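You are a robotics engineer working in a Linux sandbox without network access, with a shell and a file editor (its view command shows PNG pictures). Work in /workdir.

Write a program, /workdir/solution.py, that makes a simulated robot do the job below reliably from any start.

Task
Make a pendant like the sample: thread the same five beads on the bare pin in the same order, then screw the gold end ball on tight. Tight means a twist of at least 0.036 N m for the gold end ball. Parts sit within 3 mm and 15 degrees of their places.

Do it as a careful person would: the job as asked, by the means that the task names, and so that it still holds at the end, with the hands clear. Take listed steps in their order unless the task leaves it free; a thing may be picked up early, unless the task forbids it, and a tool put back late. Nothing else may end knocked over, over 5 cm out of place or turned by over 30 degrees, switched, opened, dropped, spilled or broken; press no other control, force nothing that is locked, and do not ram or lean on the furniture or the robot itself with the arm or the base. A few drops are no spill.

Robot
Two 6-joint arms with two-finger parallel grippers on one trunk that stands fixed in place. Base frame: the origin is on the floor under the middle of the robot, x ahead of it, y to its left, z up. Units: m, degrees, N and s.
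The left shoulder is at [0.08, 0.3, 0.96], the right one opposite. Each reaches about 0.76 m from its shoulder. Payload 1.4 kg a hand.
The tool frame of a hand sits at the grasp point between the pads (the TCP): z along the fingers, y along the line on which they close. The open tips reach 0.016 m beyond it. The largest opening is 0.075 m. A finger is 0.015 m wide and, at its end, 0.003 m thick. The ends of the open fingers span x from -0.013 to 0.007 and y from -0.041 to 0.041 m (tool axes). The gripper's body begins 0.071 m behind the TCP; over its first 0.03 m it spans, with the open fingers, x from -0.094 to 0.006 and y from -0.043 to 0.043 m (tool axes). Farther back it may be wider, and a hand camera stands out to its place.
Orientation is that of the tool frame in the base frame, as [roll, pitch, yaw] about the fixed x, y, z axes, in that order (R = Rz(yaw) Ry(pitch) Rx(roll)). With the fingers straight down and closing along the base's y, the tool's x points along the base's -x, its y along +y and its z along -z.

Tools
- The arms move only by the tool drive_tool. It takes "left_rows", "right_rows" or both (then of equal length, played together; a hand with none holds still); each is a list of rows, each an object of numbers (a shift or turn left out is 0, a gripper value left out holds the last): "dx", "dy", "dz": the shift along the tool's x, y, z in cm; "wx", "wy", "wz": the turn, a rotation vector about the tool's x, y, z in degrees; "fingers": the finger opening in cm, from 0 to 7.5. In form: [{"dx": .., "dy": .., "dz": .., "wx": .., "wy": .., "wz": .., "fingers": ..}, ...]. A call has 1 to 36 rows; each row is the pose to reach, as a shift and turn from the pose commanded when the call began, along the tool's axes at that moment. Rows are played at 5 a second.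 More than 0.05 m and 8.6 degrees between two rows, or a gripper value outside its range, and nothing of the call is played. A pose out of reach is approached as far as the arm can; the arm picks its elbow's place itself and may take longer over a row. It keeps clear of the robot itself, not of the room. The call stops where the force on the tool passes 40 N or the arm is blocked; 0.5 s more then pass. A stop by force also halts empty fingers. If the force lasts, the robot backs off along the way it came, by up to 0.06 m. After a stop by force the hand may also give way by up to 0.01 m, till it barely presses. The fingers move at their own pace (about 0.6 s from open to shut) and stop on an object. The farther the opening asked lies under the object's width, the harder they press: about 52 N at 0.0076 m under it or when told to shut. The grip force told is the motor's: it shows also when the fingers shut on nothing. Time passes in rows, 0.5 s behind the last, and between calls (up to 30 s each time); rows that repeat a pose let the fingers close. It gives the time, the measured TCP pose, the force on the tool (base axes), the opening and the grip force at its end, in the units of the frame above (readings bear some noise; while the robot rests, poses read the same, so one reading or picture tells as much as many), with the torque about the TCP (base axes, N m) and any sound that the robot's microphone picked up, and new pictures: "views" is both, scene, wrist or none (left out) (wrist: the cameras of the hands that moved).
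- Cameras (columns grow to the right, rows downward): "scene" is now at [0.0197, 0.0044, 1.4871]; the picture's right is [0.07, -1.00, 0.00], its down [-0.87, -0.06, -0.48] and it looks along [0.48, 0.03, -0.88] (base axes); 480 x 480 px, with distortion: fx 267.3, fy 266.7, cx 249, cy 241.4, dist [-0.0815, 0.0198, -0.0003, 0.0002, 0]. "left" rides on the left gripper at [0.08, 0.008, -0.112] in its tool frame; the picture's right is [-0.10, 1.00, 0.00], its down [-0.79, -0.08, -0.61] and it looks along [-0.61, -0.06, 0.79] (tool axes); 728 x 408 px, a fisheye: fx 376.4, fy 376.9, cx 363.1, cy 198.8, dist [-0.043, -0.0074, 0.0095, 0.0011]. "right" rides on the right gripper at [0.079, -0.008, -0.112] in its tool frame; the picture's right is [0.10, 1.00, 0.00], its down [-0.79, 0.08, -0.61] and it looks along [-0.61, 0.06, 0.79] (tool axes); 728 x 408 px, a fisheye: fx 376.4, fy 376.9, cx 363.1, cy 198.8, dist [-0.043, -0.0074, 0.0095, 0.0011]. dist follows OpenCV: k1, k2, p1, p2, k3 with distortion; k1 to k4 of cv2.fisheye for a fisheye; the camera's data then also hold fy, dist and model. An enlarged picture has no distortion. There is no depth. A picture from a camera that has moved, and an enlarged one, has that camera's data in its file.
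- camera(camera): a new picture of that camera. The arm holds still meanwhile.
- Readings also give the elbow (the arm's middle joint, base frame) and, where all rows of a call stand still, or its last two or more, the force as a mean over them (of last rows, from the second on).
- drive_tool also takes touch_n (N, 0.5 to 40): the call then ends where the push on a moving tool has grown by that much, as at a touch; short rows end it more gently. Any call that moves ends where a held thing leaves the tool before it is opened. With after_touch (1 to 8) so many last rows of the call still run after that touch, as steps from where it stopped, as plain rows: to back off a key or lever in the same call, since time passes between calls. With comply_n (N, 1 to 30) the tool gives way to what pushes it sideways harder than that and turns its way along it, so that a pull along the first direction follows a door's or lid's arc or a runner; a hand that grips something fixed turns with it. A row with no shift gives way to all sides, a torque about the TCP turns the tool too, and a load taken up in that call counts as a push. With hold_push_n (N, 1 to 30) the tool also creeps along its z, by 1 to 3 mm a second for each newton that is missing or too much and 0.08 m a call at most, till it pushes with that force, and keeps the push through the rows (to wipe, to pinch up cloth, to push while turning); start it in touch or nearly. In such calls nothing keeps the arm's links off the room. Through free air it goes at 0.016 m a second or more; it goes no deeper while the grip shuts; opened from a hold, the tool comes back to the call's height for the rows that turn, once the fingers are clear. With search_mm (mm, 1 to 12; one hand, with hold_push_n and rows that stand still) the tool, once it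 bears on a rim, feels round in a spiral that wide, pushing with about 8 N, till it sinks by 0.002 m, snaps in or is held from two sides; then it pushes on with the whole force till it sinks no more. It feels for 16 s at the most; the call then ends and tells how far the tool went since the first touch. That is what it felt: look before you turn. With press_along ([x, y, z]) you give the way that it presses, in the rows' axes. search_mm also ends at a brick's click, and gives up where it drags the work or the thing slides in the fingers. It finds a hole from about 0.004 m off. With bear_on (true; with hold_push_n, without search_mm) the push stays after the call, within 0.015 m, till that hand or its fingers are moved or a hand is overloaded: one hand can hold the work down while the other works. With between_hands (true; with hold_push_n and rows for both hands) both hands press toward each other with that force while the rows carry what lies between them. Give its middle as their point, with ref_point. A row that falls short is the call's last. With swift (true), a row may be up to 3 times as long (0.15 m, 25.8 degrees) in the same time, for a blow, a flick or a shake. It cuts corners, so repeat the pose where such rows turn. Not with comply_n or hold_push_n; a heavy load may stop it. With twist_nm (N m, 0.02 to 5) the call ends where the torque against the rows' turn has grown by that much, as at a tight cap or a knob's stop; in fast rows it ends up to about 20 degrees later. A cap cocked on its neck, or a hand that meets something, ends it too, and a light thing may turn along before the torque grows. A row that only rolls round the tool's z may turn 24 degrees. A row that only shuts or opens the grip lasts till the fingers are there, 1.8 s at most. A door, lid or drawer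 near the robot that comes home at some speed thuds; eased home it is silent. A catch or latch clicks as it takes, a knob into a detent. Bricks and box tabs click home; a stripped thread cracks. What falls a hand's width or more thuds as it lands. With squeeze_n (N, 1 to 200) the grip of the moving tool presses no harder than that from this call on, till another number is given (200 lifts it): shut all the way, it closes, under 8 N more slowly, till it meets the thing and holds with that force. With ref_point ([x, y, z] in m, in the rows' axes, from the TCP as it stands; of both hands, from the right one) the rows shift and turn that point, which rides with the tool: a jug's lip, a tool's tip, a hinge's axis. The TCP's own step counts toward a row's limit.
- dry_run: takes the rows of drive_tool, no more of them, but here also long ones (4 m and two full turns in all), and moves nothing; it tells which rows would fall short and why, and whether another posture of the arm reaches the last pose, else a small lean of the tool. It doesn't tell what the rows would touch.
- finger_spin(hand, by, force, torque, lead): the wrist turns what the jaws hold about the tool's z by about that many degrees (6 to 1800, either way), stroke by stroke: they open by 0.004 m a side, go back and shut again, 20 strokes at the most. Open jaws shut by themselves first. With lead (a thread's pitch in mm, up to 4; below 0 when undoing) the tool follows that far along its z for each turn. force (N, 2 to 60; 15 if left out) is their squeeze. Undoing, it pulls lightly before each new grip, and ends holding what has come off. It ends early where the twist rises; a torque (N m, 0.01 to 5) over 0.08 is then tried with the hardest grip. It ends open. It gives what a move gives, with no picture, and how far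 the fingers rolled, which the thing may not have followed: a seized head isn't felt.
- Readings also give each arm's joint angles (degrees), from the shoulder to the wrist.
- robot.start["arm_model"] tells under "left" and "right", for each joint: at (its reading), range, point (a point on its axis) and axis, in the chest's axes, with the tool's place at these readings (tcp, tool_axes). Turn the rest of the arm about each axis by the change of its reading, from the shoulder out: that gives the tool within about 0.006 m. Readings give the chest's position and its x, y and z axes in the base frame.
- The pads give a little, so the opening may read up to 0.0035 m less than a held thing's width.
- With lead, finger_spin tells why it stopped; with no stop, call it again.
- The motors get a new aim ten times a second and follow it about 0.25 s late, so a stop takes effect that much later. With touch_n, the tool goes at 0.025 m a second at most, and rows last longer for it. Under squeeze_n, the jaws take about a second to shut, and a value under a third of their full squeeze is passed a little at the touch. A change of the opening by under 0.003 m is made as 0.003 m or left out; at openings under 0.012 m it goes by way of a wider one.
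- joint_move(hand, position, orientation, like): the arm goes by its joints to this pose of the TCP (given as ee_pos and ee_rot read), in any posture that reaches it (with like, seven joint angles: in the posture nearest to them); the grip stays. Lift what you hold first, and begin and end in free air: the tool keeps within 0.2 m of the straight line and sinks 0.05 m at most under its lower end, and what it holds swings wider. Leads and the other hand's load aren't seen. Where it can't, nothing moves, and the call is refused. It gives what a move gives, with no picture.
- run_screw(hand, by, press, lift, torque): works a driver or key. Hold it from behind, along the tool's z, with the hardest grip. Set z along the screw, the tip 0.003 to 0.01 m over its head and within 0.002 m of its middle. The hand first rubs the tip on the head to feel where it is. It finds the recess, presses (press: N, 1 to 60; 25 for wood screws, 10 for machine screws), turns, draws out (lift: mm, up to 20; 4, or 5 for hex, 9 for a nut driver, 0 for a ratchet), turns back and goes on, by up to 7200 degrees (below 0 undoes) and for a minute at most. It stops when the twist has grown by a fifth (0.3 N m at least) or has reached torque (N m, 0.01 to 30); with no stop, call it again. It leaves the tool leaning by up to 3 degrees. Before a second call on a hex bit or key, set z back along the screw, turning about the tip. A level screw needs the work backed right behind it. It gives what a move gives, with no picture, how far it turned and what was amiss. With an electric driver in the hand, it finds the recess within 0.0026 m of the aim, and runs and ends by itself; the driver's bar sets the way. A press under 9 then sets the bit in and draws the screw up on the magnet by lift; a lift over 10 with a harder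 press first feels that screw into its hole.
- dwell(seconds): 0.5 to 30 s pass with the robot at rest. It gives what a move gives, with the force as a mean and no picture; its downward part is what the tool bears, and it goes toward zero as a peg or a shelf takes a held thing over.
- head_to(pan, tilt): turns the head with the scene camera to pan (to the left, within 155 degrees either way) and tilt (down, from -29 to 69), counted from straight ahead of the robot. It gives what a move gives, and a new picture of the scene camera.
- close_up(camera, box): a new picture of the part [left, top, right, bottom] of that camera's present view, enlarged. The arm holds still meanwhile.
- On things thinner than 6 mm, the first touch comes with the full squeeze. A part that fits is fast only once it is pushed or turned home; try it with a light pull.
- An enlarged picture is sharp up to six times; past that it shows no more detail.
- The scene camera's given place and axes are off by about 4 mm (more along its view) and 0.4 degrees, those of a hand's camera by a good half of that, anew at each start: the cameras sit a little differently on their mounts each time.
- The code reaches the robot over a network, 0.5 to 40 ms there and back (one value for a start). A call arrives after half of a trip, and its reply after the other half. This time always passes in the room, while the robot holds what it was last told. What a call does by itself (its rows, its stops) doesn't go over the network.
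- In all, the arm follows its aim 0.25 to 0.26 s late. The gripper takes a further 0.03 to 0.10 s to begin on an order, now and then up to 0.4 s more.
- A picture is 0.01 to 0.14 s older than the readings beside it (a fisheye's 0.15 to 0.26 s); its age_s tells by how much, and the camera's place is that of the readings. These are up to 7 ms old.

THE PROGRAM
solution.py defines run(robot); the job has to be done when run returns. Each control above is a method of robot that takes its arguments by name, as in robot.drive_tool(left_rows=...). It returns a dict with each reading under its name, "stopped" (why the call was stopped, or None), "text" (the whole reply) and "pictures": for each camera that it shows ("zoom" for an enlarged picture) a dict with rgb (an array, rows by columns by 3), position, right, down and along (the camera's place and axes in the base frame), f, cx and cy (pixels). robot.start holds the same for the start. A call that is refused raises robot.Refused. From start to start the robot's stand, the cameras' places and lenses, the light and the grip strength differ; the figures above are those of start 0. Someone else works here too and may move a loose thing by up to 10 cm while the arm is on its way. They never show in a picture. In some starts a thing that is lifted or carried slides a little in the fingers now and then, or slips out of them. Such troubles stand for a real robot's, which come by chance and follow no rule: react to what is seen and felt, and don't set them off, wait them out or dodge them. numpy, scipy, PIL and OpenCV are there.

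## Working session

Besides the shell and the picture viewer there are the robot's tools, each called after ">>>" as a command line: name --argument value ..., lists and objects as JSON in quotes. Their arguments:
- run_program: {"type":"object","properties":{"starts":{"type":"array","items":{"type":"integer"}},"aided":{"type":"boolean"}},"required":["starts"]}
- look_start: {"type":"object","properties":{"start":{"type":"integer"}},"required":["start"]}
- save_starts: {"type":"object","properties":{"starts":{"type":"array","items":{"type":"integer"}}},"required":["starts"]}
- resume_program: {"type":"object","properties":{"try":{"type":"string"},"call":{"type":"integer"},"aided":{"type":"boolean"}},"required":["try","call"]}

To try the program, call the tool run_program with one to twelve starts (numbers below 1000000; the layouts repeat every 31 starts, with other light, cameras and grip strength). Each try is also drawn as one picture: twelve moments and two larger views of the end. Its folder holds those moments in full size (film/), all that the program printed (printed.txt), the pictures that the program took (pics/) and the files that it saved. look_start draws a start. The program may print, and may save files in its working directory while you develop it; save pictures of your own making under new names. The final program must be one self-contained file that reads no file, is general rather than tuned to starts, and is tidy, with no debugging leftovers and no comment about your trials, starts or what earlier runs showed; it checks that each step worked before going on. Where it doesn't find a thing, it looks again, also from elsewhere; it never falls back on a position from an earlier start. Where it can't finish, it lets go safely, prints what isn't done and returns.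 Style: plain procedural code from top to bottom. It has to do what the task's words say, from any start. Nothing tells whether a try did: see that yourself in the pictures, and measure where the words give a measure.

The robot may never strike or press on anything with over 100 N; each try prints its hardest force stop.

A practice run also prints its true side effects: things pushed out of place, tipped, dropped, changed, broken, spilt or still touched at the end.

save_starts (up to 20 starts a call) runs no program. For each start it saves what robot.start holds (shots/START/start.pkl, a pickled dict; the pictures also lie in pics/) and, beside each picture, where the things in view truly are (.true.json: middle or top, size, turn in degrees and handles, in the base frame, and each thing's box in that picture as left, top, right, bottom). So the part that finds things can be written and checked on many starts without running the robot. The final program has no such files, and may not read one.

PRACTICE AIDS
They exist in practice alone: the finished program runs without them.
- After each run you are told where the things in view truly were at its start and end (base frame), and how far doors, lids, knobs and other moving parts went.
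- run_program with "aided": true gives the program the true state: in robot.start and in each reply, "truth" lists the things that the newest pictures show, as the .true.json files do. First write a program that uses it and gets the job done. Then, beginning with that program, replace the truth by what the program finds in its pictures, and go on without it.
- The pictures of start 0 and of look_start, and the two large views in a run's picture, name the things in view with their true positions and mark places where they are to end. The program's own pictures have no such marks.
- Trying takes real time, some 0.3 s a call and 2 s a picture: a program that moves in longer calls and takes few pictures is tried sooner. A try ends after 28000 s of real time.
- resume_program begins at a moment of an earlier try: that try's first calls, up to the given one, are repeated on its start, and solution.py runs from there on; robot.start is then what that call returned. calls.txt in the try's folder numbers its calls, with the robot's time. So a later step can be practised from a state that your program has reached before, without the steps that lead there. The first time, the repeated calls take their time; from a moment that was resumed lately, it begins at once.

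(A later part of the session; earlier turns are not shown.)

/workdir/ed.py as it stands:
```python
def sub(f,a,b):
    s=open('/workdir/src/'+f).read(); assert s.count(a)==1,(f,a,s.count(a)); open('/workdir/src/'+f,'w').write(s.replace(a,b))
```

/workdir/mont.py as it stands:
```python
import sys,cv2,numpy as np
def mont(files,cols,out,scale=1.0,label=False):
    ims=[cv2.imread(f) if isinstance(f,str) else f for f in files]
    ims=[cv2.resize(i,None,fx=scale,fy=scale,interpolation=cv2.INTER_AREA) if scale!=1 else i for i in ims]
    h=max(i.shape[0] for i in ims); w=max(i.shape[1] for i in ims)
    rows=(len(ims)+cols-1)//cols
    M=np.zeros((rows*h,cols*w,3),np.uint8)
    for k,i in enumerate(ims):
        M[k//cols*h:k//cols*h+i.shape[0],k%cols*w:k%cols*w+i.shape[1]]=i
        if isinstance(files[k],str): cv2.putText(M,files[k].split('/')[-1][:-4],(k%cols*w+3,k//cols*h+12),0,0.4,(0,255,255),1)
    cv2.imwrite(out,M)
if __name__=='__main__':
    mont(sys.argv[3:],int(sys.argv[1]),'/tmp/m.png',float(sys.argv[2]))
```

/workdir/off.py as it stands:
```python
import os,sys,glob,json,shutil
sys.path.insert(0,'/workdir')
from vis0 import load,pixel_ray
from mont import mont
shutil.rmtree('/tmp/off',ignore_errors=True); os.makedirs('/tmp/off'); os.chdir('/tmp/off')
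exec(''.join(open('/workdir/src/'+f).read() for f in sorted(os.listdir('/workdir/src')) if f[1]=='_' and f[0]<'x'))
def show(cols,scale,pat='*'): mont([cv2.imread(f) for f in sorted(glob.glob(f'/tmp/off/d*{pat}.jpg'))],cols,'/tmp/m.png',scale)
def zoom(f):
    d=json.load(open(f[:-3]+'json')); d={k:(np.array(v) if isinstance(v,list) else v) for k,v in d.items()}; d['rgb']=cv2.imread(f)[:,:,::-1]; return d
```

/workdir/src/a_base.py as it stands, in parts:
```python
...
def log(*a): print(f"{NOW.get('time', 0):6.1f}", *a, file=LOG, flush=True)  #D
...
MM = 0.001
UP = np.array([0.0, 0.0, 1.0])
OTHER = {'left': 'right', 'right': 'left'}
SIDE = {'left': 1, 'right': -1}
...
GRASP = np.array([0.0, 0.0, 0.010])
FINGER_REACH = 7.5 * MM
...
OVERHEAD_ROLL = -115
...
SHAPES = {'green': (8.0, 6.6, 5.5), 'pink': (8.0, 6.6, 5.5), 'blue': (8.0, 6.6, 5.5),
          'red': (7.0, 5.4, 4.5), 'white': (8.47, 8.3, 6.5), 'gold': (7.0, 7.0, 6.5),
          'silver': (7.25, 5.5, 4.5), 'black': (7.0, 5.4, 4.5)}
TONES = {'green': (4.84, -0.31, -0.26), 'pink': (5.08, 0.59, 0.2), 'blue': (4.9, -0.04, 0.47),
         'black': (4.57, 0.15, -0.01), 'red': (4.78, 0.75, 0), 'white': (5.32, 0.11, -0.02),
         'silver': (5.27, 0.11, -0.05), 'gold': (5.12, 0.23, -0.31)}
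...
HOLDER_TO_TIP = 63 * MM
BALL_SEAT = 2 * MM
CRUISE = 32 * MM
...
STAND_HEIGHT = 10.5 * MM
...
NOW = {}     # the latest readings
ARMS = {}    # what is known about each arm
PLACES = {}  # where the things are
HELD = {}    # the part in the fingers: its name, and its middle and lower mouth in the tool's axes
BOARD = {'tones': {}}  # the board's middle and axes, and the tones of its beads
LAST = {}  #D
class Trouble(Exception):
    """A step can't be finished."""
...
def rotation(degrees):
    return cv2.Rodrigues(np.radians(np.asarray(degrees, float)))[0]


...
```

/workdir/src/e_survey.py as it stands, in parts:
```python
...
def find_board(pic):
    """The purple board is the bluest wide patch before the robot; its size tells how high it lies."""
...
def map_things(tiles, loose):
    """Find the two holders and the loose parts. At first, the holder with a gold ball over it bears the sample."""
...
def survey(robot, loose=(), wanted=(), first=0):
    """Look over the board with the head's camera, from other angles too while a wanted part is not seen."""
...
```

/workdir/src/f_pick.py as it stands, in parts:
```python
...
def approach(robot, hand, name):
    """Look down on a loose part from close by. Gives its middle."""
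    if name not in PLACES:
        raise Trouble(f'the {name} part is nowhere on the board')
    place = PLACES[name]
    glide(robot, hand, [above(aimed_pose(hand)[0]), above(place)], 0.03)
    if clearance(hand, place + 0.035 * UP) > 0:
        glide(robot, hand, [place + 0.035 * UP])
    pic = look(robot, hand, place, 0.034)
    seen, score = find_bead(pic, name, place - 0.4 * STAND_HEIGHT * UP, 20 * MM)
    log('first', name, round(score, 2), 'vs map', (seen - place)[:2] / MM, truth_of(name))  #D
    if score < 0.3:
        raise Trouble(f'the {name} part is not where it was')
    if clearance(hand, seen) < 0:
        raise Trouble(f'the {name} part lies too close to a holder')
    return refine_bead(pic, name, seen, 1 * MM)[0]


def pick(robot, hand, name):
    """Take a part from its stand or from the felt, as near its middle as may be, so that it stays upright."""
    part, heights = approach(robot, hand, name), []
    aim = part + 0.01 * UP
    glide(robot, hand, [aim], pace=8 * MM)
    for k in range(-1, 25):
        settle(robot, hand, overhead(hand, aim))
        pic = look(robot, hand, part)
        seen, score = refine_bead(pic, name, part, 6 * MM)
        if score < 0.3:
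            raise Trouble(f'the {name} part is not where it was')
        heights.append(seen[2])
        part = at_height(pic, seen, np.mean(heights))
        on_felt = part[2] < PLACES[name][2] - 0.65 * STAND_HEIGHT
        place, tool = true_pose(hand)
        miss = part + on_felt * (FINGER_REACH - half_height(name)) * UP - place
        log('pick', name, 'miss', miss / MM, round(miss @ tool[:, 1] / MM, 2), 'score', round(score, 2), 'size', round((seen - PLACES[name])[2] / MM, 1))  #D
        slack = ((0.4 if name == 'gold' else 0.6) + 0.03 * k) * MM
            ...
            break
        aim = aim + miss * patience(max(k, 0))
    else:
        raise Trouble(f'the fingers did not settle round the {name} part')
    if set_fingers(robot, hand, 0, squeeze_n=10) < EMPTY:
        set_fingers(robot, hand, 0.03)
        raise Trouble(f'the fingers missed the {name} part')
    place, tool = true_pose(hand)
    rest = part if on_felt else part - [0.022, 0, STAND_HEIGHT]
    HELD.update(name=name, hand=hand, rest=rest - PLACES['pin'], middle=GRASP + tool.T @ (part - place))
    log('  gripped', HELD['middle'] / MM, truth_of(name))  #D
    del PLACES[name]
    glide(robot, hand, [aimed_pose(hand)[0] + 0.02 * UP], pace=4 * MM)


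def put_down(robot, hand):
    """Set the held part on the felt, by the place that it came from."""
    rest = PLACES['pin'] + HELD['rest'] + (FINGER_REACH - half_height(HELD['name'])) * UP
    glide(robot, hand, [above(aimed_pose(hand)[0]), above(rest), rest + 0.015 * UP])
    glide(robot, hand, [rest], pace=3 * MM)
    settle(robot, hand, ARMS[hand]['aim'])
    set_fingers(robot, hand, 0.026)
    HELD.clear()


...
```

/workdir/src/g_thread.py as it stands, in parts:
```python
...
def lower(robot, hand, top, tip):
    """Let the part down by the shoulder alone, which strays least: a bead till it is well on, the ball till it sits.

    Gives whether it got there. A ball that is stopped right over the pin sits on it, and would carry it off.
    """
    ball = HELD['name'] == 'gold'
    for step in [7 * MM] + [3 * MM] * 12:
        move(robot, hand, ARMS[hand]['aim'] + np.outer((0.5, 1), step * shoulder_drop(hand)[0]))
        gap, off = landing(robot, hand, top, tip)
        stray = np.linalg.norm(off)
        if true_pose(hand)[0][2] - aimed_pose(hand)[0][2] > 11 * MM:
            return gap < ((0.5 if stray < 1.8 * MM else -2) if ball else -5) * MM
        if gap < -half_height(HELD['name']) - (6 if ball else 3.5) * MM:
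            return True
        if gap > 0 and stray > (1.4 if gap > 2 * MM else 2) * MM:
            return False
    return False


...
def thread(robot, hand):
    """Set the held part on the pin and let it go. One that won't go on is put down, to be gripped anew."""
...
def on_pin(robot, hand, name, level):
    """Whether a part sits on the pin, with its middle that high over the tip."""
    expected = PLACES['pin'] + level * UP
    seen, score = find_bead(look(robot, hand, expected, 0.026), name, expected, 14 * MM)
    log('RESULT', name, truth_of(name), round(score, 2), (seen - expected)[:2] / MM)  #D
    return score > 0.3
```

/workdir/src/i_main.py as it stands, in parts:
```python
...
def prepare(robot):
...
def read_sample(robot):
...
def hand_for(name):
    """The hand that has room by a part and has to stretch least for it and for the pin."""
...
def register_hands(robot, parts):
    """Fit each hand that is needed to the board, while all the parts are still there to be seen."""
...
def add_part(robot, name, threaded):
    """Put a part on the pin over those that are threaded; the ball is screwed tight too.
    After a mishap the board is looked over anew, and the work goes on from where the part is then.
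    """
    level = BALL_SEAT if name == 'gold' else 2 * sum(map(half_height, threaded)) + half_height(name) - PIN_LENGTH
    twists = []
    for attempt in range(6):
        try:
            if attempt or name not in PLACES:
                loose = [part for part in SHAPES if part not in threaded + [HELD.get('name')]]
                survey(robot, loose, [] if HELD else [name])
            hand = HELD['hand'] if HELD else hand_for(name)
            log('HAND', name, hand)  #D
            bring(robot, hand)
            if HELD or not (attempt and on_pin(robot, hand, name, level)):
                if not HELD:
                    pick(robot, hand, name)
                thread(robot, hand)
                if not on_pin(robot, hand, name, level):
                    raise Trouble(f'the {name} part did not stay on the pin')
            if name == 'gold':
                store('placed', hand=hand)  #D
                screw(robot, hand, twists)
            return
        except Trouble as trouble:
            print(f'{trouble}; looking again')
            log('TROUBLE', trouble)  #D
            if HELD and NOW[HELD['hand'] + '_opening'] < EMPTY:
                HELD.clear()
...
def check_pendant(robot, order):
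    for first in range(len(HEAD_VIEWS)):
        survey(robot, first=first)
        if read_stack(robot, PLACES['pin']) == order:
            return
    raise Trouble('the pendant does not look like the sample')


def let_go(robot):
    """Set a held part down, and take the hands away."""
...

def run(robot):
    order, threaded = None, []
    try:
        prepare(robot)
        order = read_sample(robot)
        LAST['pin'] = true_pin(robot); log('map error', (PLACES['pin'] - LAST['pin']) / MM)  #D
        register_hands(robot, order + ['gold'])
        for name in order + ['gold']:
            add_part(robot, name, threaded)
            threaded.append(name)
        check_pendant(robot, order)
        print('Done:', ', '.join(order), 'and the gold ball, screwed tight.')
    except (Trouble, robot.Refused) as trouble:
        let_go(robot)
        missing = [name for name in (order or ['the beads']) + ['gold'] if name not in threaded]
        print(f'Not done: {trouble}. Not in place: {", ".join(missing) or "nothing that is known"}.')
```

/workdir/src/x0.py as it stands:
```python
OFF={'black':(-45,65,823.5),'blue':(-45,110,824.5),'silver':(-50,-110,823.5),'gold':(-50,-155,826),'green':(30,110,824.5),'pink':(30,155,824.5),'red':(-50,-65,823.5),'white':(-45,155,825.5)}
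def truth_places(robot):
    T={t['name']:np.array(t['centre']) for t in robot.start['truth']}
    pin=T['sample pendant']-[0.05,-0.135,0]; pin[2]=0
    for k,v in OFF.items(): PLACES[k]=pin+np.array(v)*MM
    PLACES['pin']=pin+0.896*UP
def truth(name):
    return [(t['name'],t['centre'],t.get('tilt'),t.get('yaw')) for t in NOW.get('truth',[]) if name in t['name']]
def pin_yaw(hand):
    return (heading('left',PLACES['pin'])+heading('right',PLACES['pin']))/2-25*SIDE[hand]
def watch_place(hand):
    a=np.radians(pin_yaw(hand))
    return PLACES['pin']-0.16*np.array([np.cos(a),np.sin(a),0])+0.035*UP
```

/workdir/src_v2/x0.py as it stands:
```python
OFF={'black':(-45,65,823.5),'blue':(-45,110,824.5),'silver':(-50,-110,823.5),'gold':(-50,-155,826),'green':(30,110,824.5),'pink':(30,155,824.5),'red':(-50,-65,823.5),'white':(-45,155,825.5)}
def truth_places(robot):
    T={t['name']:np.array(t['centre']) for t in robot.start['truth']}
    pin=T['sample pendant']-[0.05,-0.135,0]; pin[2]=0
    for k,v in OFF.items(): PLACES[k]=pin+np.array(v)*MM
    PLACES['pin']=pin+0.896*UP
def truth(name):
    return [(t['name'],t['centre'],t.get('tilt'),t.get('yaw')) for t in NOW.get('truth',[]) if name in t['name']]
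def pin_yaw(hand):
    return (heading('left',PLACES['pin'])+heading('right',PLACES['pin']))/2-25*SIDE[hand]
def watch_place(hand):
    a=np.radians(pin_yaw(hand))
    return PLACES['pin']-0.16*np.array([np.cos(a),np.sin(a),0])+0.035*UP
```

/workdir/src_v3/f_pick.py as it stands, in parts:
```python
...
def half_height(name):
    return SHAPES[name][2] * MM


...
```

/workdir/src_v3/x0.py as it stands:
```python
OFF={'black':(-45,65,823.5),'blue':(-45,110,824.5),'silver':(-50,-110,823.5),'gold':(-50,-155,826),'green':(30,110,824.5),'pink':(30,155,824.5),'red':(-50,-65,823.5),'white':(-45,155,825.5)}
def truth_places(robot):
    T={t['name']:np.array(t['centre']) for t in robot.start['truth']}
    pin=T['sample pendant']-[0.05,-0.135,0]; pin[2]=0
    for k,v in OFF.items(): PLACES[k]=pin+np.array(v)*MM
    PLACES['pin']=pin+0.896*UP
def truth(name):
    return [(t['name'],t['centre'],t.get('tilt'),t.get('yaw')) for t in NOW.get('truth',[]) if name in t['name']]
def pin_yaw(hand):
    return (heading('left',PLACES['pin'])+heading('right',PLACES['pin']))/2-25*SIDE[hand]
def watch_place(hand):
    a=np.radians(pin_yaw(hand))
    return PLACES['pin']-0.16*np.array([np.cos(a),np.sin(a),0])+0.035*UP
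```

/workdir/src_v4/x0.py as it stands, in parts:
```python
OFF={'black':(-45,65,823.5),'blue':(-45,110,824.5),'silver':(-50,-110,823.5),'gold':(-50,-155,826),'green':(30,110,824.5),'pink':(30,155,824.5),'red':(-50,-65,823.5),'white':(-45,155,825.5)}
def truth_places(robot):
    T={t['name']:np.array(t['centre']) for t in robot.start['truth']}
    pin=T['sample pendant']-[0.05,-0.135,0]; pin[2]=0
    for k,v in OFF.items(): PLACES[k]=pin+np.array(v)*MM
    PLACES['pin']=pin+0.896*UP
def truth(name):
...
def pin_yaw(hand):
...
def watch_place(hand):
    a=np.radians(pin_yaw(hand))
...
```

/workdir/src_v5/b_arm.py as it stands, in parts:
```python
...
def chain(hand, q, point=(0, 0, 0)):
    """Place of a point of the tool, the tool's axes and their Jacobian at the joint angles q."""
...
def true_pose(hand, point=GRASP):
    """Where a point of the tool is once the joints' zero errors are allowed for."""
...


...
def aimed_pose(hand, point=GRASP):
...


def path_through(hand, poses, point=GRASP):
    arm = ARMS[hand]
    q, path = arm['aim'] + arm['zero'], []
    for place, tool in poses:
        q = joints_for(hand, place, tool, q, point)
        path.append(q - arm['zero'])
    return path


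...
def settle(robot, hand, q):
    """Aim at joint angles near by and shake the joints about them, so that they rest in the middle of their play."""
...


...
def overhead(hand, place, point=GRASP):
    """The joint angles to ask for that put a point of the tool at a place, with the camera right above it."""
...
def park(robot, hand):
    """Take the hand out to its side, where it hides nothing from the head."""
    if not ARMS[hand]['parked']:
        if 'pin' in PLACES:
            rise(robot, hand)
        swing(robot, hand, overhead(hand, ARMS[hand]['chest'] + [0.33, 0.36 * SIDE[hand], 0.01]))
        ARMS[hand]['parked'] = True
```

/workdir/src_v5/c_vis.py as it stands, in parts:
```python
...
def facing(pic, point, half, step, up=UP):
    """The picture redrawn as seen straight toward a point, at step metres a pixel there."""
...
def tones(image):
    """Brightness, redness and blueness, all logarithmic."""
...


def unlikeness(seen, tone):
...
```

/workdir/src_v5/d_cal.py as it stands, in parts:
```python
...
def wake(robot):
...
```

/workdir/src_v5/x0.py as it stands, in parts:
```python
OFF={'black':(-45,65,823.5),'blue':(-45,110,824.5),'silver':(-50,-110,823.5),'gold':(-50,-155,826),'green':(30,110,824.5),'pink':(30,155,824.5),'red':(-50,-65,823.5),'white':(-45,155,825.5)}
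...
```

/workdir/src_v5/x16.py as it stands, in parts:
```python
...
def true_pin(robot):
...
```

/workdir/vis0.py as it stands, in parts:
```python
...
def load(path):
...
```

View /tmp/m.png

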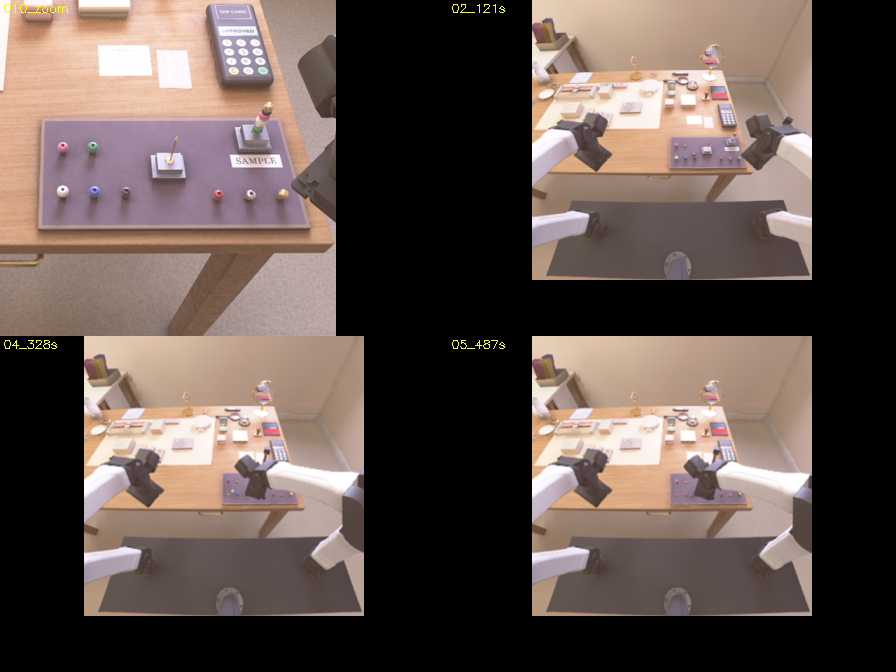

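```bash
cd /workdir; cat > t_clear2.py <<'EOF'
exec(open('/workdir/off.py').read())
class R: pass
r=R(); r.start=pickle.load(open('/workdir/shots/0/start.pkl','rb')); wake(r)
exec(open('/workdir/src/x0.py').read())
BOARD['axes']=rotation([0,0,90])
def gap(hand,place,pts,rad,roll=None):
    global OVERHEAD_ROLL
    origin, tool, _ = chain(hand, overhead(hand, place) + ARMS[hand]['zero'])
    x,y,z=((np.atleast_2d(pts)-origin)@tool/MM).T
    return np.max([z-16,x-6,-94-x,(z-20-x)/1.41,np.abs(y)-np.minimum(43,24-0.4*z)],0).min()-rad
P={0:(425,0),3:(425,-150),7:(525,0)}
for s,h,n,xy,res in [(0,'left','green',(9,110),'blue knocked'),(3,'right','green',(9,109),'put'),(3,'right','green',(-21,66),'off'),(3,'right','silver',(-28,-85),'off'),(3,'right','white',(-28,133),'blue knocked'),(3,'right','pink',(6,152),'ok'),(3,'right','black',(-24,45),'ok'),(7,'left','green',(22,86),'ok'),(7,'right','silver',(-28,-88),'red knocked'),(7,'left','white',(-68,154),'ok'),(7,'left','pink',(21,129),'unsettled'),(7,'right','gold',(-70,-155),'ok')]:
    pin=np.r_[P[s],896]*MM; place=pin+np.r_[xy,-80]*MM
    out=[]
    for hh in (h,OTHER[h]):
        g={k:round(gap(hh,place,np.r_[P[s],0]*MM+np.array(v)*MM,8)) for k,v in OFF.items()}
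        tool=chain(hh,overhead(hh,place))[1]
        out.append((hh[0],sorted((v,k) for k,v in g.items())[:2],'rear dir',round(np.degrees(np.arctan2(-tool[1,0],-tool[0,0])))))
    print(s,n,xy,res,out)
print('nominal')
for xy in ((425,0),(475,50),(425,50),(425,-150),(475,-100),(425,-50),(375,-50),(525,0),(475,0)):
    PLACES['pin']=pin=np.r_[xy,896]*MM; PLACES['sample']=pin+[.05,-.135,0]; out=[]
    for n in OFF: PLACES[n]=np.r_[xy,0]*MM+np.array(OFF[n])*MM
    for n in ('green','silver','white','pink','black','gold'):
        h=hand_for(n)
        out.append(f'{n[:3]} {h[0]}'+'/'.join(f'{min(gap(hh,PLACES[n],PLACES[m],8) for m in OFF if m!=n):.0f}' for hh in (h,OTHER[h])))
    print(xy,out)
EOF
python3 t_clear2.py; cat t_swing.py
```

```text
0 green (9, 110) blue knocked [('l', [(-6, 'blue'), (1, 'black')], 'rear dir', -154), ('r', [(-5, 'blue'), (-3, 'white')], 'rear dir', 171)]
3 green (9, 109) put [('r', [(-5, 'blue'), (-1, 'white')], 'rear dir', 161), ('l', [(-5, 'blue'), (-1, 'black')], 'rear dir', -167)]
3 green (-21, 66) off [('r', [(-15, 'black'), (-4, 'blue')], 'rear dir', 160), ('l', [(-14, 'black'), (12, 'blue')], 'rear dir', -173)]
3 silver (-28, -85) off [('r', [(-12, 'red'), (2, 'silver')], 'rear dir', 142), ('l', [(-20, 'red'), (6, 'silver')], 'rear dir', -178)]
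3 white (-28, 133) blue knocked [('r', [(-17, 'white'), (-7, 'blue')], 'rear dir', 167), ('l', [(-15, 'blue'), (-9, 'white')], 'rear dir', -169)]
3 pink (6, 152) ok [('r', [(-7, 'white'), (10, 'pink')], 'rear dir', 165), ('l', [(-7, 'white'), (-2, 'blue')], 'rear dir', -164)]
3 black (-24, 45) ok [('r', [(-13, 'black'), (14, 'blue')], 'rear dir', 158), ('l', [(-12, 'black'), (33, 'blue')], 'rear dir', -174)]
7 green (22, 86) ok [('l', [(1, 'black'), (7, 'green')], 'rear dir', -148), ('r', [(-8, 'black'), (-3, 'blue')], 'rear dir', 160)]
7 silver (-28, -88) red knocked [('r', [(-12, 'red'), (-2, 'silver')], 'rear dir', 151), ('l', [(-13, 'silver'), (-5, 'red')], 'rear dir', -165)]
7 white (-68, 154) ok [('l', [(8, 'white'), (18, 'blue')], 'rear dir', -148), ('r', [(12, 'white'), (17, 'blue')], 'rear dir', 172)]
7 pink (21, 129) unsettled [('l', [(-11, 'green'), (-1, 'blue')], 'rear dir', -144), ('r', [(-14, 'blue'), (-7, 'white')], 'rear dir', 161)]
7 gold (-70, -155) ok [('r', [(6, 'gold'), (17, 'silver')], 'rear dir', 148), ('l', [(9, 'gold'), (14, 'silver')], 'rear dir', -172)]
nominal
(425, 0) ['gre l8/10', 'sil r12/16', 'whi l10/18', 'pin l6/8', 'bla l17/16', 'gol r11/18']
(475, 50) ['gre l6/1', 'sil l14/12', 'whi l4/7', 'pin l1/-11', 'bla l15/15', 'gol r11/19']
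(425, 50) ['gre l6/8', 'sil l15/14', 'whi l6/17', 'pin l2/-3', 'bla l16/16', 'gol r13/18']
(425, -150) ['gre r9/10', 'sil r1/-1', 'whi r18/15', 'pin r9/8', 'bla r12/17', 'gol r-1/2']
(475, -100) ['gre r9/9', 'sil r3/6', 'whi r18/12', 'pin r8/7', 'bla r12/17', 'gol r0/2']
(425, -50) ['gre l9/10', 'sil r9/16', 'whi l12/18', 'pin l7/9', 'bla r15/17', 'gol r7/18']
(375, -50) ['gre l9/10', 'sil r12/16', 'whi l15/17', 'pin l8/10', 'bla r16/17', 'gol r10/17']
(525, 0) ['gre l6/-1', 'sil r8/14', 'whi l5/10', 'pin l2/-7', 'bla l16/13', 'gol r6/12']
(475, 0) ['gre l7/8', 'sil r10/15', 'whi l7/18', 'pin l4/1', 'bla l16/14', 'gol r8/18']
exec(open('/workdir/off.py').read())
class R: pass
r=R(); r.start=pickle.load(open('/workdir/shots/0/start.pkl','rb')); wake(r)
for xy in ((425,0),(475,50),(425,50),(425,-150),(475,-100),(425,-50),(375,-50),(525,0),(475,0)):
    PLACES['pin']=pin=np.r_[xy,896]*MM
    for hand in OTHER:
        try:
            q0=overhead_joints(hand,pin+0.032*UP); yaw=heading(hand,pin)
            q1=joints_for(hand,pin+0.06*UP,attitude(yaw),SIDE_JOINTS,GRASP)
            P=np.array([chain(hand,q0+(q1-q0)*s,GRASP)[0]-pin for s in np.linspace(0,1,11)])/MM
            Q=np.array([joints_for(hand,pin,attitude(yaw+t),q1,GRASP) for t in (-40,0,40)])
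            print(xy,hand,'minz',P[:,2].min().round(),'maxxy',np.linalg.norm(P[:,:2],axis=1).max().round(),Q.min(0).round(),Q.max(0).round())
        except Trouble as e: print(xy,hand,e)
print(np.array(ARMS['left']['model']['range'])[JOINTS].tolist())
exec(open('/workdir/src/x0.py').read())
for xy in ((425,0),(475,50),(425,50),(425,-150),(475,-100),(425,-50),(375,-50),(525,0),(475,0)):
    pin=np.r_[xy,896]*MM; out=[]
    for n in ('green','silver','white','pink','black','gold'):
        b=np.r_[xy,0]*MM+np.array(OFF[n])*MM
        e={h:min(overhead_joints(h,P)[2] for P in (b,pin+0.04*UP)) for h in OTHER}; h=max(e,key=e.get); out.append(f'{h[0]}{e[h]:.0f}')
    print(xy,out)
```

```bash
cd /workdir; cat > /tmp/e.py <<'EOF'
import sys; sys.path.insert(0,'/workdir')
from ed import sub
sub('b_arm.py','''def path_through(''','''def held_up(hand):
    """Whether the hand bears on something: it stays higher over its aim than friction explains."""
    return true_pose(hand)[0][2] - aimed_pose(hand)[0][2] > 11 * MM


def path_through(''')
sub('b_arm.py','[0.33, 0.36 * SIDE[hand], 0.01]','[0.33, 0.41 * SIDE[hand], 0.01]')
sub('g_thread.py','if true_pose(hand)[0][2] - aimed_pose(hand)[0][2] > 11 * MM:','if held_up(hand):')
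sub('f_pick.py','''        settle(robot, hand, overhead(hand, aim))
''','''        settle(robot, hand, overhead(hand, aim))
        if held_up(hand):
            raise Trouble(f'something keeps the fingers from the {name} part')
''')
sub('f_pick.py','''    rest = part if on_felt else part - [0.022, 0, STAND_HEIGHT]
    HELD.update(name=name, hand=hand, rest=rest - PLACES['pin'], middle=GRASP + tool.T @ (part - place))
''','''    HELD.update(name=name, hand=hand, middle=GRASP + tool.T @ (part - place))
''')
sub('f_pick.py','''    """Set the held part on the felt, by the place that it came from."""
    rest = PLACES['pin'] + HELD['rest'] + (FINGER_REACH - half_height(HELD['name'])) * UP
''','''    """Set the held part on the free felt in front of the pin's holder."""
    rest = PLACES['pin'] + BOARD['axes'] @ [0, 0.06, FINGER_REACH - FELT_TO_TIP]
''')
sub('a_base.py','''BALL_SEAT =''','''FELT_TO_TIP = 87.5 * MM
BALL_SEAT =''')
sub('i_main.py','''                survey(robot, loose, [] if HELD else [name])
''','''                survey(robot, loose, [] if HELD else [name], attempt // 2)
''')
sub('i_main.py','''            if HELD or not (attempt and on_pin(robot, hand, name, level)):
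                if not HELD:
                    pick(robot, hand, name)
                thread(robot, hand)
                if not on_pin(robot, hand, name, level):
                    raise Trouble(f'the {name} part did not stay on the pin')
''','''            if name in PLACES:
                pick(robot, hand, name)
            if HELD:
                thread(robot, hand)
                twists.clear()
            if not on_pin(robot, hand, name, level):
                raise Trouble(f'the {name} part is not on the pin')
''')
sub('f_pick.py','''    if name not in PLACES:
        raise Trouble(f'the {name} part is nowhere on the board')
''','')
sub('i_main.py','''        missing = [name for name in (order or ['the beads']) + ['gold'] if name not in threaded]
        print(f'Not done: {trouble}. Not in place: {", ".join(missing) or "nothing that is known"}.')
''','''        print(f'Not done: {trouble}.')
        if 'gold' not in threaded:
            print('Still to be put on:', ', '.join(order[len(threaded):] or ['no bead']), 'and the gold ball.')
''')
EOF
python3 /tmp/e.py; grep -n "order" src/i_main.py; ls runs/038_start41/pics | tail -12; tail -8 runs/038_start41/calls.txt
```

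```text
19:        order = read_stack(robot, PLACES['sample'])
20:        if order:
21:            return order
93:def check_pendant(robot, order):
96:        if read_stack(robot, PLACES['pin']) == order:
115:    order, threaded = None, []
118:        order = read_sample(robot)
120:        register_hands(robot, order + ['gold'])
121:        for name in order + ['gold']:
124:        check_pendant(robot, order)
125:        print('Done:', ', '.join(order), 'and the gold ball, screwed tight.')
130:            print('Still to be put on:', ', '.join(order[len(threaded):] or ['no bead']), 'and the gold ball.')
579_zoom.json
579_zoom.png
588_scene.json
588_scene.png
589_zoom.json
589_zoom.png
590_zoom.json
590_zoom.png
591_zoom.json
591_zoom.png
592_zoom.json
592_zoom.png
533 799.0 s drive_tool
534 801.0 s drive_tool
535 807.0 s drive_tool
536 808.0 s head_to
537 808.2 s close_up
538 808.4 s close_up
539 808.4 s close_up
540 810.6 s close_up
```

```bash
cd /workdir; python3 - <<'EOF'
s=open('src/i_main.py').read()
i=s.index('def run(robot)')
s=s[:i]+'''def run(robot):
    parts, threaded = ['the five beads', 'gold'], []
    try:
        prepare(robot)
        order = read_sample(robot)
        parts = order + ['gold']
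        LAST['pin'] = true_pin(robot); log('map error', (PLACES['pin'] - LAST['pin']) / MM)  #D
        register_hands(robot, parts)
        for name in parts:
            add_part(robot, name, threaded)
            threaded.append(name)
        check_pendant(robot, order)
        print('Done:', ', '.join(order), 'and the gold ball, screwed tight.')
    except (Trouble, robot.Refused) as trouble:
        let_go(robot)
        print(f'Not done: {trouble}.')
        if threaded != parts:
            print('Still to be put in place:', ', '.join(parts[len(threaded):]), 'end ball.')
'''
open('src/i_main.py','w').write(s)
EOF
cat > t_absent.py <<'EOF'
exec(open('/workdir/off.py').read())
for d in sorted(glob.glob('/workdir/runs/038_start*'))+sorted(glob.glob('/workdir/runs/037_start*')):
    sc=sorted(glob.glob(d+'/pics/*_scene.png'))[-1]; k=int(os.path.basename(sc).split('_')[0])
    if k<100: continue
    try: z=[zoom(f'{d}/pics/{k+i:03d}_zoom.png') for i in (1,2,3)]
    except Exception as e: continue
    NOW['chest position']=[0,0,.96]; BOARD.clear(); BOARD['tones']={}
    n0=len(open('dbg.txt').read().split('\n'))
    find_board(z[0]); map_things(z[1:],SHAPES)
    L=open('dbg.txt').read().split('\n')[n0-1:]
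    print(d[-14:],' '.join(l.split()[2][:3]+':'+l.split()[-1] for l in L if 'survey' in l))
EOF
python3 t_absent.py
```

```text
/038_start1003 gre:0.02 pin:0.37 blu:0.68 red:0.03 whi:0.28 gol:0.48 sil:0.33 bla:0.39
s/038_start131 gre:0.01 pin:0.28 blu:0.69 red:0.66 whi:0.31 gol:0.53 sil:0.21 bla:0.38
s/038_start257 gre:0.02 pin:0.32 blu:0.71 red:0.02 whi:0.27 gol:0.53 sil:0.34 bla:0.16
ns/038_start41 gre:0.01 pin:0.4 blu:0.68 red:0.02 whi:0.3 gol:0.49 sil:0.41 bla:0.4
/038_start5210 gre:0.01 pin:0.39 blu:0.67 red:0.03 whi:0.28 gol:0.45 sil:0.34 bla:0.41
038_start77777 gre:0.02 pin:0.44 blu:0.72 red:0.02 whi:0.29 gol:0.55 sil:0.33 bla:0.45
ns/037_start10 gre:0.02 pin:0.41 blu:0.67 red:0.02 whi:0.29 gol:0.48 sil:0.34 bla:0.37
ns/037_start12 gre:0.02 pin:0.27 blu:0.73 red:0.68 whi:0.26 gol:0.52 sil:0.34 bla:0.37
ns/037_start14 gre:0.02 pin:0.2 blu:0.74 red:0.69 whi:0.27 gol:0.56 sil:0.33 bla:0.15
ns/037_start15 gre:0.02 pin:0.3 blu:0.72 red:0.67 whi:0.28 gol:0.53 sil:0.33 bla:0.24
ns/037_start19 gre:0.01 pin:0.41 blu:0.69 red:0.02 whi:0.28 gol:0.52 sil:0.34 bla:0.41
ns/037_start22 gre:0.02 pin:0.44 blu:0.63 red:0.02 whi:0.31 gol:0.47 sil:0.33 bla:0.37
ns/037_start23 gre:0.02 pin:0.42 blu:0.67 red:0.02 whi:0.29 gol:0.5 sil:0.35 bla:0.41
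ns/037_start24 gre:0.02 pin:0.28 blu:0.73 red:0.68 whi:0.29 gol:0.53 sil:0.35 bla:0.2
uns/037_start8 gre:0.01 pin:0.18 blu:0.71 red:0.67 whi:0.29 gol:0.53 sil:0.33 bla:0.29
```

```bash
cd /workdir; cat > t_onpin.py <<'EOF'
exec(open('/workdir/off.py').read())
import re
out={}
ims=[]
for d in sorted(glob.glob('/workdir/runs/038_start*'))+sorted(glob.glob('/workdir/runs/037_start*')):
    fs=sorted(glob.glob(d+'/d[0-9]*_*.jpg'),key=lambda f:int(re.search(r'/d(\d+)_',f).group(1)))
    tags=[f.split('_')[-1][:-4] for f in fs]
    row=[]
    for n in ('green','silver','white','pink','black','gold'):
        m=[i for i,t in enumerate(tags) if t=='holder']
        idx=[i for i,t in enumerate(tags) if t==n and any(tags[j]=='holder' for j in range(max(0,i-2),i)) and tags[i-1]=='holder' and (i+1==len(tags) or tags[i+1] not in ('holder','mouth'))]
        if not idx: continue
        im=cv2.imread(fs[idx[-1]]); row.append(im)
        R=SHAPES[n][0]; half=R*1.015+0.4+0.2
        y,x=np.mgrid[:300,:300]; r=np.hypot(x-150,y-150)/150*half/R
        t=np.median(tones(im[:,:,::-1].astype(float))[(r>0.5)&(r<0.85)],0)
        out.setdefault(n,[]).append(t)
    if len(row)==6 and len(ims)<24: ims+=row
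for n,v in out.items():
    v=np.array(v); print(n,len(v),v.mean(0),v.std(0),'TONES',TONES[n]); 
    for m in out: print('     ',m,unlikeness(v,TONES[m]).min().round(1),unlikeness(v,TONES[m]).max().round(1),end='')
    print()
mont(ims,6,'/tmp/m.png',0.5)
EOF
python3 t_onpin.py
```

```text
green 18 [ 4.97 -0.36 -0.23] [0.08 0.07 0.04] TONES (4.84, -0.31, -0.26)
      green 0.3 2.4      silver 4.4 6.5      white 4.6 6.6      pink 10.2 12.4      black 5.4 7.4      gold 4.5 7.9
silver 18 [ 5.18  0.13 -0.05] [0.07 0.03 0.03] TONES (5.27, 0.11, -0.05)
      green 5.2 6.1      silver 0.2 1.1      white 0.3 1.4      pink 5.2 6.3      black 2.1 3.1      gold 2.4 4.0
white 18 [5.45 0.04 0.  ] [0.07 0.04 0.02] TONES (5.32, 0.11, -0.02)
      green 5.1 6.1      silver 0.4 1.9      white 0.3 1.7      pink 5.8 7.3      black 3.1 4.3      gold 3.5 4.9
pink 18 [5.17 0.55 0.25] [0.08 0.04 0.04] TONES (5.08, 0.59, 0.2)
      green 10.5 11.9      silver 5.2 6.7      white 5.1 6.5      pink 0.3 2.1      black 5.4 6.4      gold 6.1 7.6
black 18 [ 4.6   0.12 -0.  ] [0.08 0.04 0.04] TONES (4.57, 0.15, -0.01)
      green 5.1 6.3      silver 2.3 3.3      white 2.3 3.5      pink 5.6 6.5      black 0.2 1.6      gold 3.6 4.8
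gold 18 [ 5.02  0.23 -0.3 ] [0.08 0.03 0.04] TONES (5.12, 0.23, -0.31)
      green 5.4 6.7      silver 2.0 4.2      white 2.4 4.5      pink 6.2 7.3      black 3.1 4.7      gold 0.2 1.3
```

View /tmp/m.png

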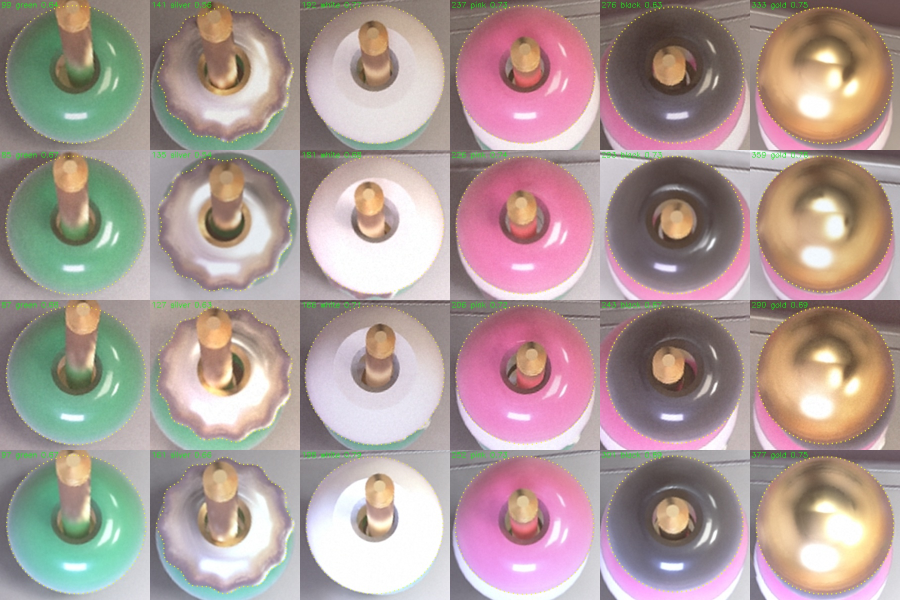

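```bash
cd /workdir; grep -E "survey" runs/040_start3/dbg.txt | awk '$1>530 && $1<760' | head -24; cat >> t_onpin.py <<'EOF'
for n,v in out.items():
    v=np.array(v); best=np.min([unlikeness(v,t) for t in TONES.values()],0)
    print(n,' '.join(f'{m}:{(unlikeness(v,TONES[m])-best).min():.1f}..{(unlikeness(v,TONES[m])-best).max():.1f}' for m in TONES))
EOF
python3 t_onpin.py | tail -6; sed -i "s/^    print(d\[-14:\].*/    print(d[-14:],' '.join(l.split()[2][:3]+':'+l.split()[-1]+str(((PLACES[l.split()[2]]-PLACES['pin'])[:2]\/MM).round() if l.split()[2] in PLACES else '') for l in L if 'survey' in l and l.split()[2] in ('gold','black','silver','white')))/" t_absent.py; python3 t_absent.py | head -8
```

```text
 543.8 survey pink [416.19   0.24 833.2 ] 0.71
 543.8 survey blue [359.15 -68.62 833.2 ] 0.66
 543.8 survey red [ 365.49 -218.29  832.2 ] 0.65
 543.8 survey gold [ 367.02 -308.16  834.2 ] 0.57
 543.8 survey black [ 360.69 -259.18  832.2 ] 0.42
 611.6 survey blue [359.21 -68.6  833.17] 0.66
 611.6 survey red [ 365.6  -218.3   832.17] 0.65
 611.6 survey gold [ 359.87 -258.27  834.17] 0.49
 611.6 survey black [369.18 -86.62 832.17] 0.41
 653.8 survey blue [358.25 -68.4  833.05] 0.67
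 653.8 survey red [ 365.61 -218.35  832.05] 0.65
 653.8 survey gold [ 367.03 -308.29  834.05] 0.57
 653.8 survey black [ 383.59 -104.13  832.05] 0.41
 746.0 survey blue [358.52 -68.49 832.55] 0.67
 746.0 survey red [ 365.9  -218.51  831.55] 0.65
 746.0 survey gold [ 341.53 -302.71  833.55] 0.63
green green:0.0..0.0 pink:8.3..11.1 blue:6.0..8.6 black:3.4..5.8 red:9.0..12.1 white:2.7..5.5 silver:2.4..5.3 gold:2.5..6.1
silver green:4.6..5.4 pink:4.3..5.8 blue:4.7..6.0 black:1.1..2.6 red:5.5..7.3 white:0.0..0.3 silver:0.0..0.2 gold:1.3..3.5
white green:3.5..5.5 pink:5.2..5.9 blue:3.7..5.8 black:2.3..3.0 red:6.9..7.4 white:0.0..0.0 silver:0.1..0.4 gold:3.0..3.5
pink green:8.6..11.2 pink:0.0..0.0 blue:3.9..7.5 black:3.6..5.7 red:2.3..3.1 white:3.2..5.8 silver:3.4..5.9 gold:5.0..6.9
black green:3.7..5.8 pink:4.7..5.8 blue:3.1..5.9 black:0.0..0.0 red:5.9..6.7 white:0.7..2.9 silver:0.7..2.7 gold:3.0..4.1
gold green:4.1..6.0 pink:5.2..6.7 blue:6.9..9.1 black:2.1..4.0 red:5.3..6.5 white:1.1..3.5 silver:0.7..3.2 gold:0.0..0.0
/038_start1003 whi:0.28 gol:0.48[-106.   25.] sil:0.33[-47.  -5.] bla:0.39[-100.  197.]
s/038_start131 whi:0.31[-48. -11.] gol:0.53[-107.   26.] sil:0.21 bla:0.38[-103.  286.]
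s/038_start257 whi:0.27 gol:0.53[-105.   27.] sil:0.34[-47.  -3.] bla:0.16
ns/038_start41 whi:0.3[-46. -13.] gol:0.49[-106.  -20.] sil:0.41[-105.   24.] bla:0.4[-101.  197.]
/038_start5210 whi:0.28 gol:0.45[-27. 286.] sil:0.34[-47.  -4.] bla:0.41[-105.   25.]
038_start77777 whi:0.29 gol:0.55[-107.   26.] sil:0.33[-48.  -3.] bla:0.45[-106.  -18.]
ns/037_start10 whi:0.29 gol:0.48[ -55. -109.] sil:0.34[   4. -138.] bla:0.37[-51. 151.]
ns/037_start12 whi:0.26 gol:0.52[-101.  200.] sil:0.34[-47.  -1.] bla:0.37[-71. -40.]
```

```bash
cd /workdir; ls runs/040_start3/pics | grep scene.png | tr '\n' ' '; python3 - <<'EOF'
import glob,os,cv2
from mont import mont
d='runs/040_start3/pics'
sc=sorted(glob.glob(d+'/*_scene.png'),key=lambda f:int(os.path.basename(f).split('_')[0]))
k=int(os.path.basename(sc[11]).split('_')[0]); print(k)
ims=[cv2.imread(f'{d}/{k+i:03d}_zoom.png') for i in (3,2)]
print(ims[0].shape)
mont(ims,2,'/tmp/m.png',1.0)
EOF
```

```text
000_scene.png 009_scene.png 046_scene.png 063_scene.png 1018_scene.png 134_scene.png 213_scene.png 281_scene.png 351_scene.png 400_scene.png 426_scene.png 490_scene.png 955_scene.png 976_scene.png 997_scene.png 955
(480, 480, 3)
```

View /tmp/m.png

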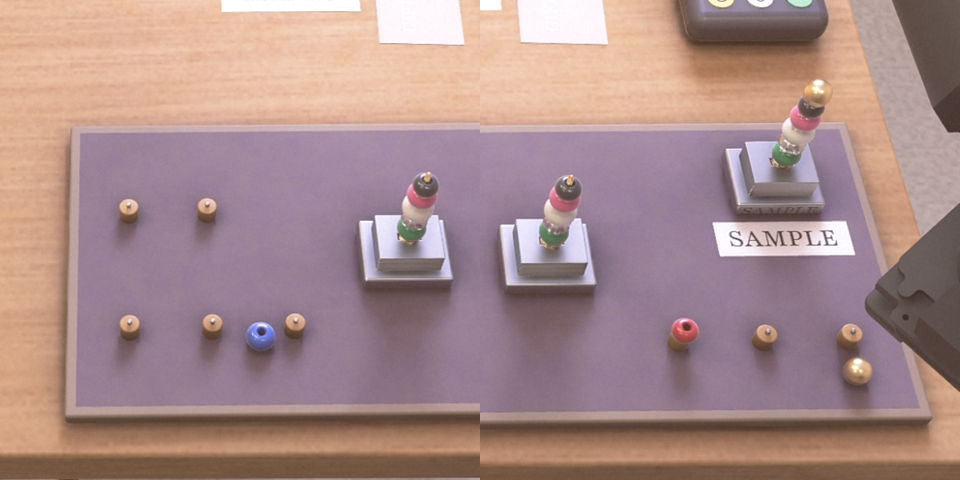

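```bash
cd /workdir; nproc; cat > t_tone.py <<'EOF'
exec(open('/workdir/off.py').read())
exec(open('/workdir/src/x0.py').read())
import builtins
keep=lambda *a:None
def tiles_of(d,which):
    sc=sorted(glob.glob(d+'/pics/*_scene.png'),key=lambda f:int(os.path.basename(f).split('_')[0]))[which]; k=int(os.path.basename(sc).split('_')[0])
    if which==-1 and k<100: return None
    try: return [zoom(f'{d}/pics/{k+i:03d}_zoom.png') for i in (1,2,3)]
    except Exception as e: return None
def ring(pic,place,R,lo,hi):
    im=facing(pic,place,R*MM,0.25*MM); n=len(im)//2; y,x=np.mgrid[-n:n+1,-n:n+1]; r=np.hypot(x,y)/n
    return np.median(tones(im)[(r>=lo)&(r<hi)],0)
T={}
for d in sorted(glob.glob('/workdir/runs/03[4-8]_start*')):
    a,b=tiles_of(d,1),tiles_of(d,-1)
    if a is None: continue
    NOW['chest position']=[0,0,.96]; BOARD.clear(); BOARD['tones']={}
    if not (find_board(a[0]) and map_things(a[1:],SHAPES)) or len(PLACES)<10: print('skip',d); continue
    for n in SHAPES:
        pic=a[1:][int((PLACES[n]-BOARD['middle'])@BOARD['axes'][:,0]>0)]
        T.setdefault(n,[]).append(ring(pic,PLACES[n],SHAPES[n][0],0.4,0.85))
    if b is None: continue
    BOARD['tones']={}
    if not (find_board(b[0]) and map_things(b[1:],['blue','red','gold','black'])): continue
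    for n in ('gold','black'):
        if n in PLACES:
            pic=b[1:][int((PLACES[n]-BOARD['middle'])@BOARD['axes'][:,0]>0)]
            T.setdefault('false '+n,[]).append(ring(pic,PLACES[n],7,0.4,0.85))
for n,v in T.items():
    v=np.array(v); best=np.min([unlikeness(v,t) for t in TONES.values()],0); m=n.split()[-1]
    print(n,len(v),v.mean(0),v.std(0),TONES[m],'own',np.sort(unlikeness(v,TONES[m]))[[0,1,len(v)//2,-2,-1]],'over best',np.sort(unlikeness(v,TONES[m])-best)[[0,1,len(v)//2,-2,-1]])
EOF
time python3 t_tone.py
```

```text
2
green 22 [ 4.83 -0.27 -0.22] [0.06 0.03 0.04] (4.84, -0.31, -0.26) own [0.35 0.45 0.8  1.29 1.68] over best [0. 0. 0. 0. 0.]
pink 22 [5.08 0.55 0.18] [0.06 0.03 0.03] (5.08, 0.59, 0.2) own [0.23 0.33 0.65 1.08 1.2 ] over best [0. 0. 0. 0. 0.]
blue 22 [ 4.9  -0.03  0.44] [0.05 0.03 0.02] (4.9, -0.04, 0.47) own [0.3  0.31 0.5  0.88 1.09] over best [0. 0. 0. 0. 0.]
red 22 [4.77 0.7  0.01] [0.06 0.04 0.03] (4.78, 0.75, 0) own [0.38 0.5  0.78 1.38 1.6 ] over best [0. 0. 0. 0. 0.]
white 22 [ 5.35  0.09 -0.02] [0.05 0.03 0.03] (5.32, 0.11, -0.02) own [0.1  0.27 0.45 0.82 0.87] over best [0.   0.   0.   0.15 0.16]
gold 22 [ 5.04  0.24 -0.25] [0.06 0.03 0.04] (5.12, 0.23, -0.31) own [0.53 0.54 0.82 1.36 1.53] over best [0. 0. 0. 0. 0.]
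silver 22 [ 5.16  0.13 -0.02] [0.07 0.03 0.03] (5.27, 0.11, -0.05) own [0.34 0.53 0.8  1.2  1.23] over best [0.   0.   0.   0.2  0.26]
black 22 [ 4.55  0.15 -0.01] [0.07 0.03 0.03] (4.57, 0.15, -0.01) own [0.14 0.17 0.51 0.81 0.93] over best [0. 0. 0. 0. 0.]
false gold 14 [ 4.77  0.26 -0.22] [0.09 0.03 0.04] (5.12, 0.23, -0.31) own [1.39 1.52 1.85 2.22 2.25] over best [0.   0.   0.   0.   0.25]
false black 10 [ 4.79  0.24 -0.2 ] [0.09 0.02 0.03] (4.57, 0.15, -0.01) own [2.11 2.29 2.63 2.79 2.92] over best [0.05 0.07 0.84 1.14 1.24]
real	4m34.422s
user	4m32.662s
sys	0m2.136s
```

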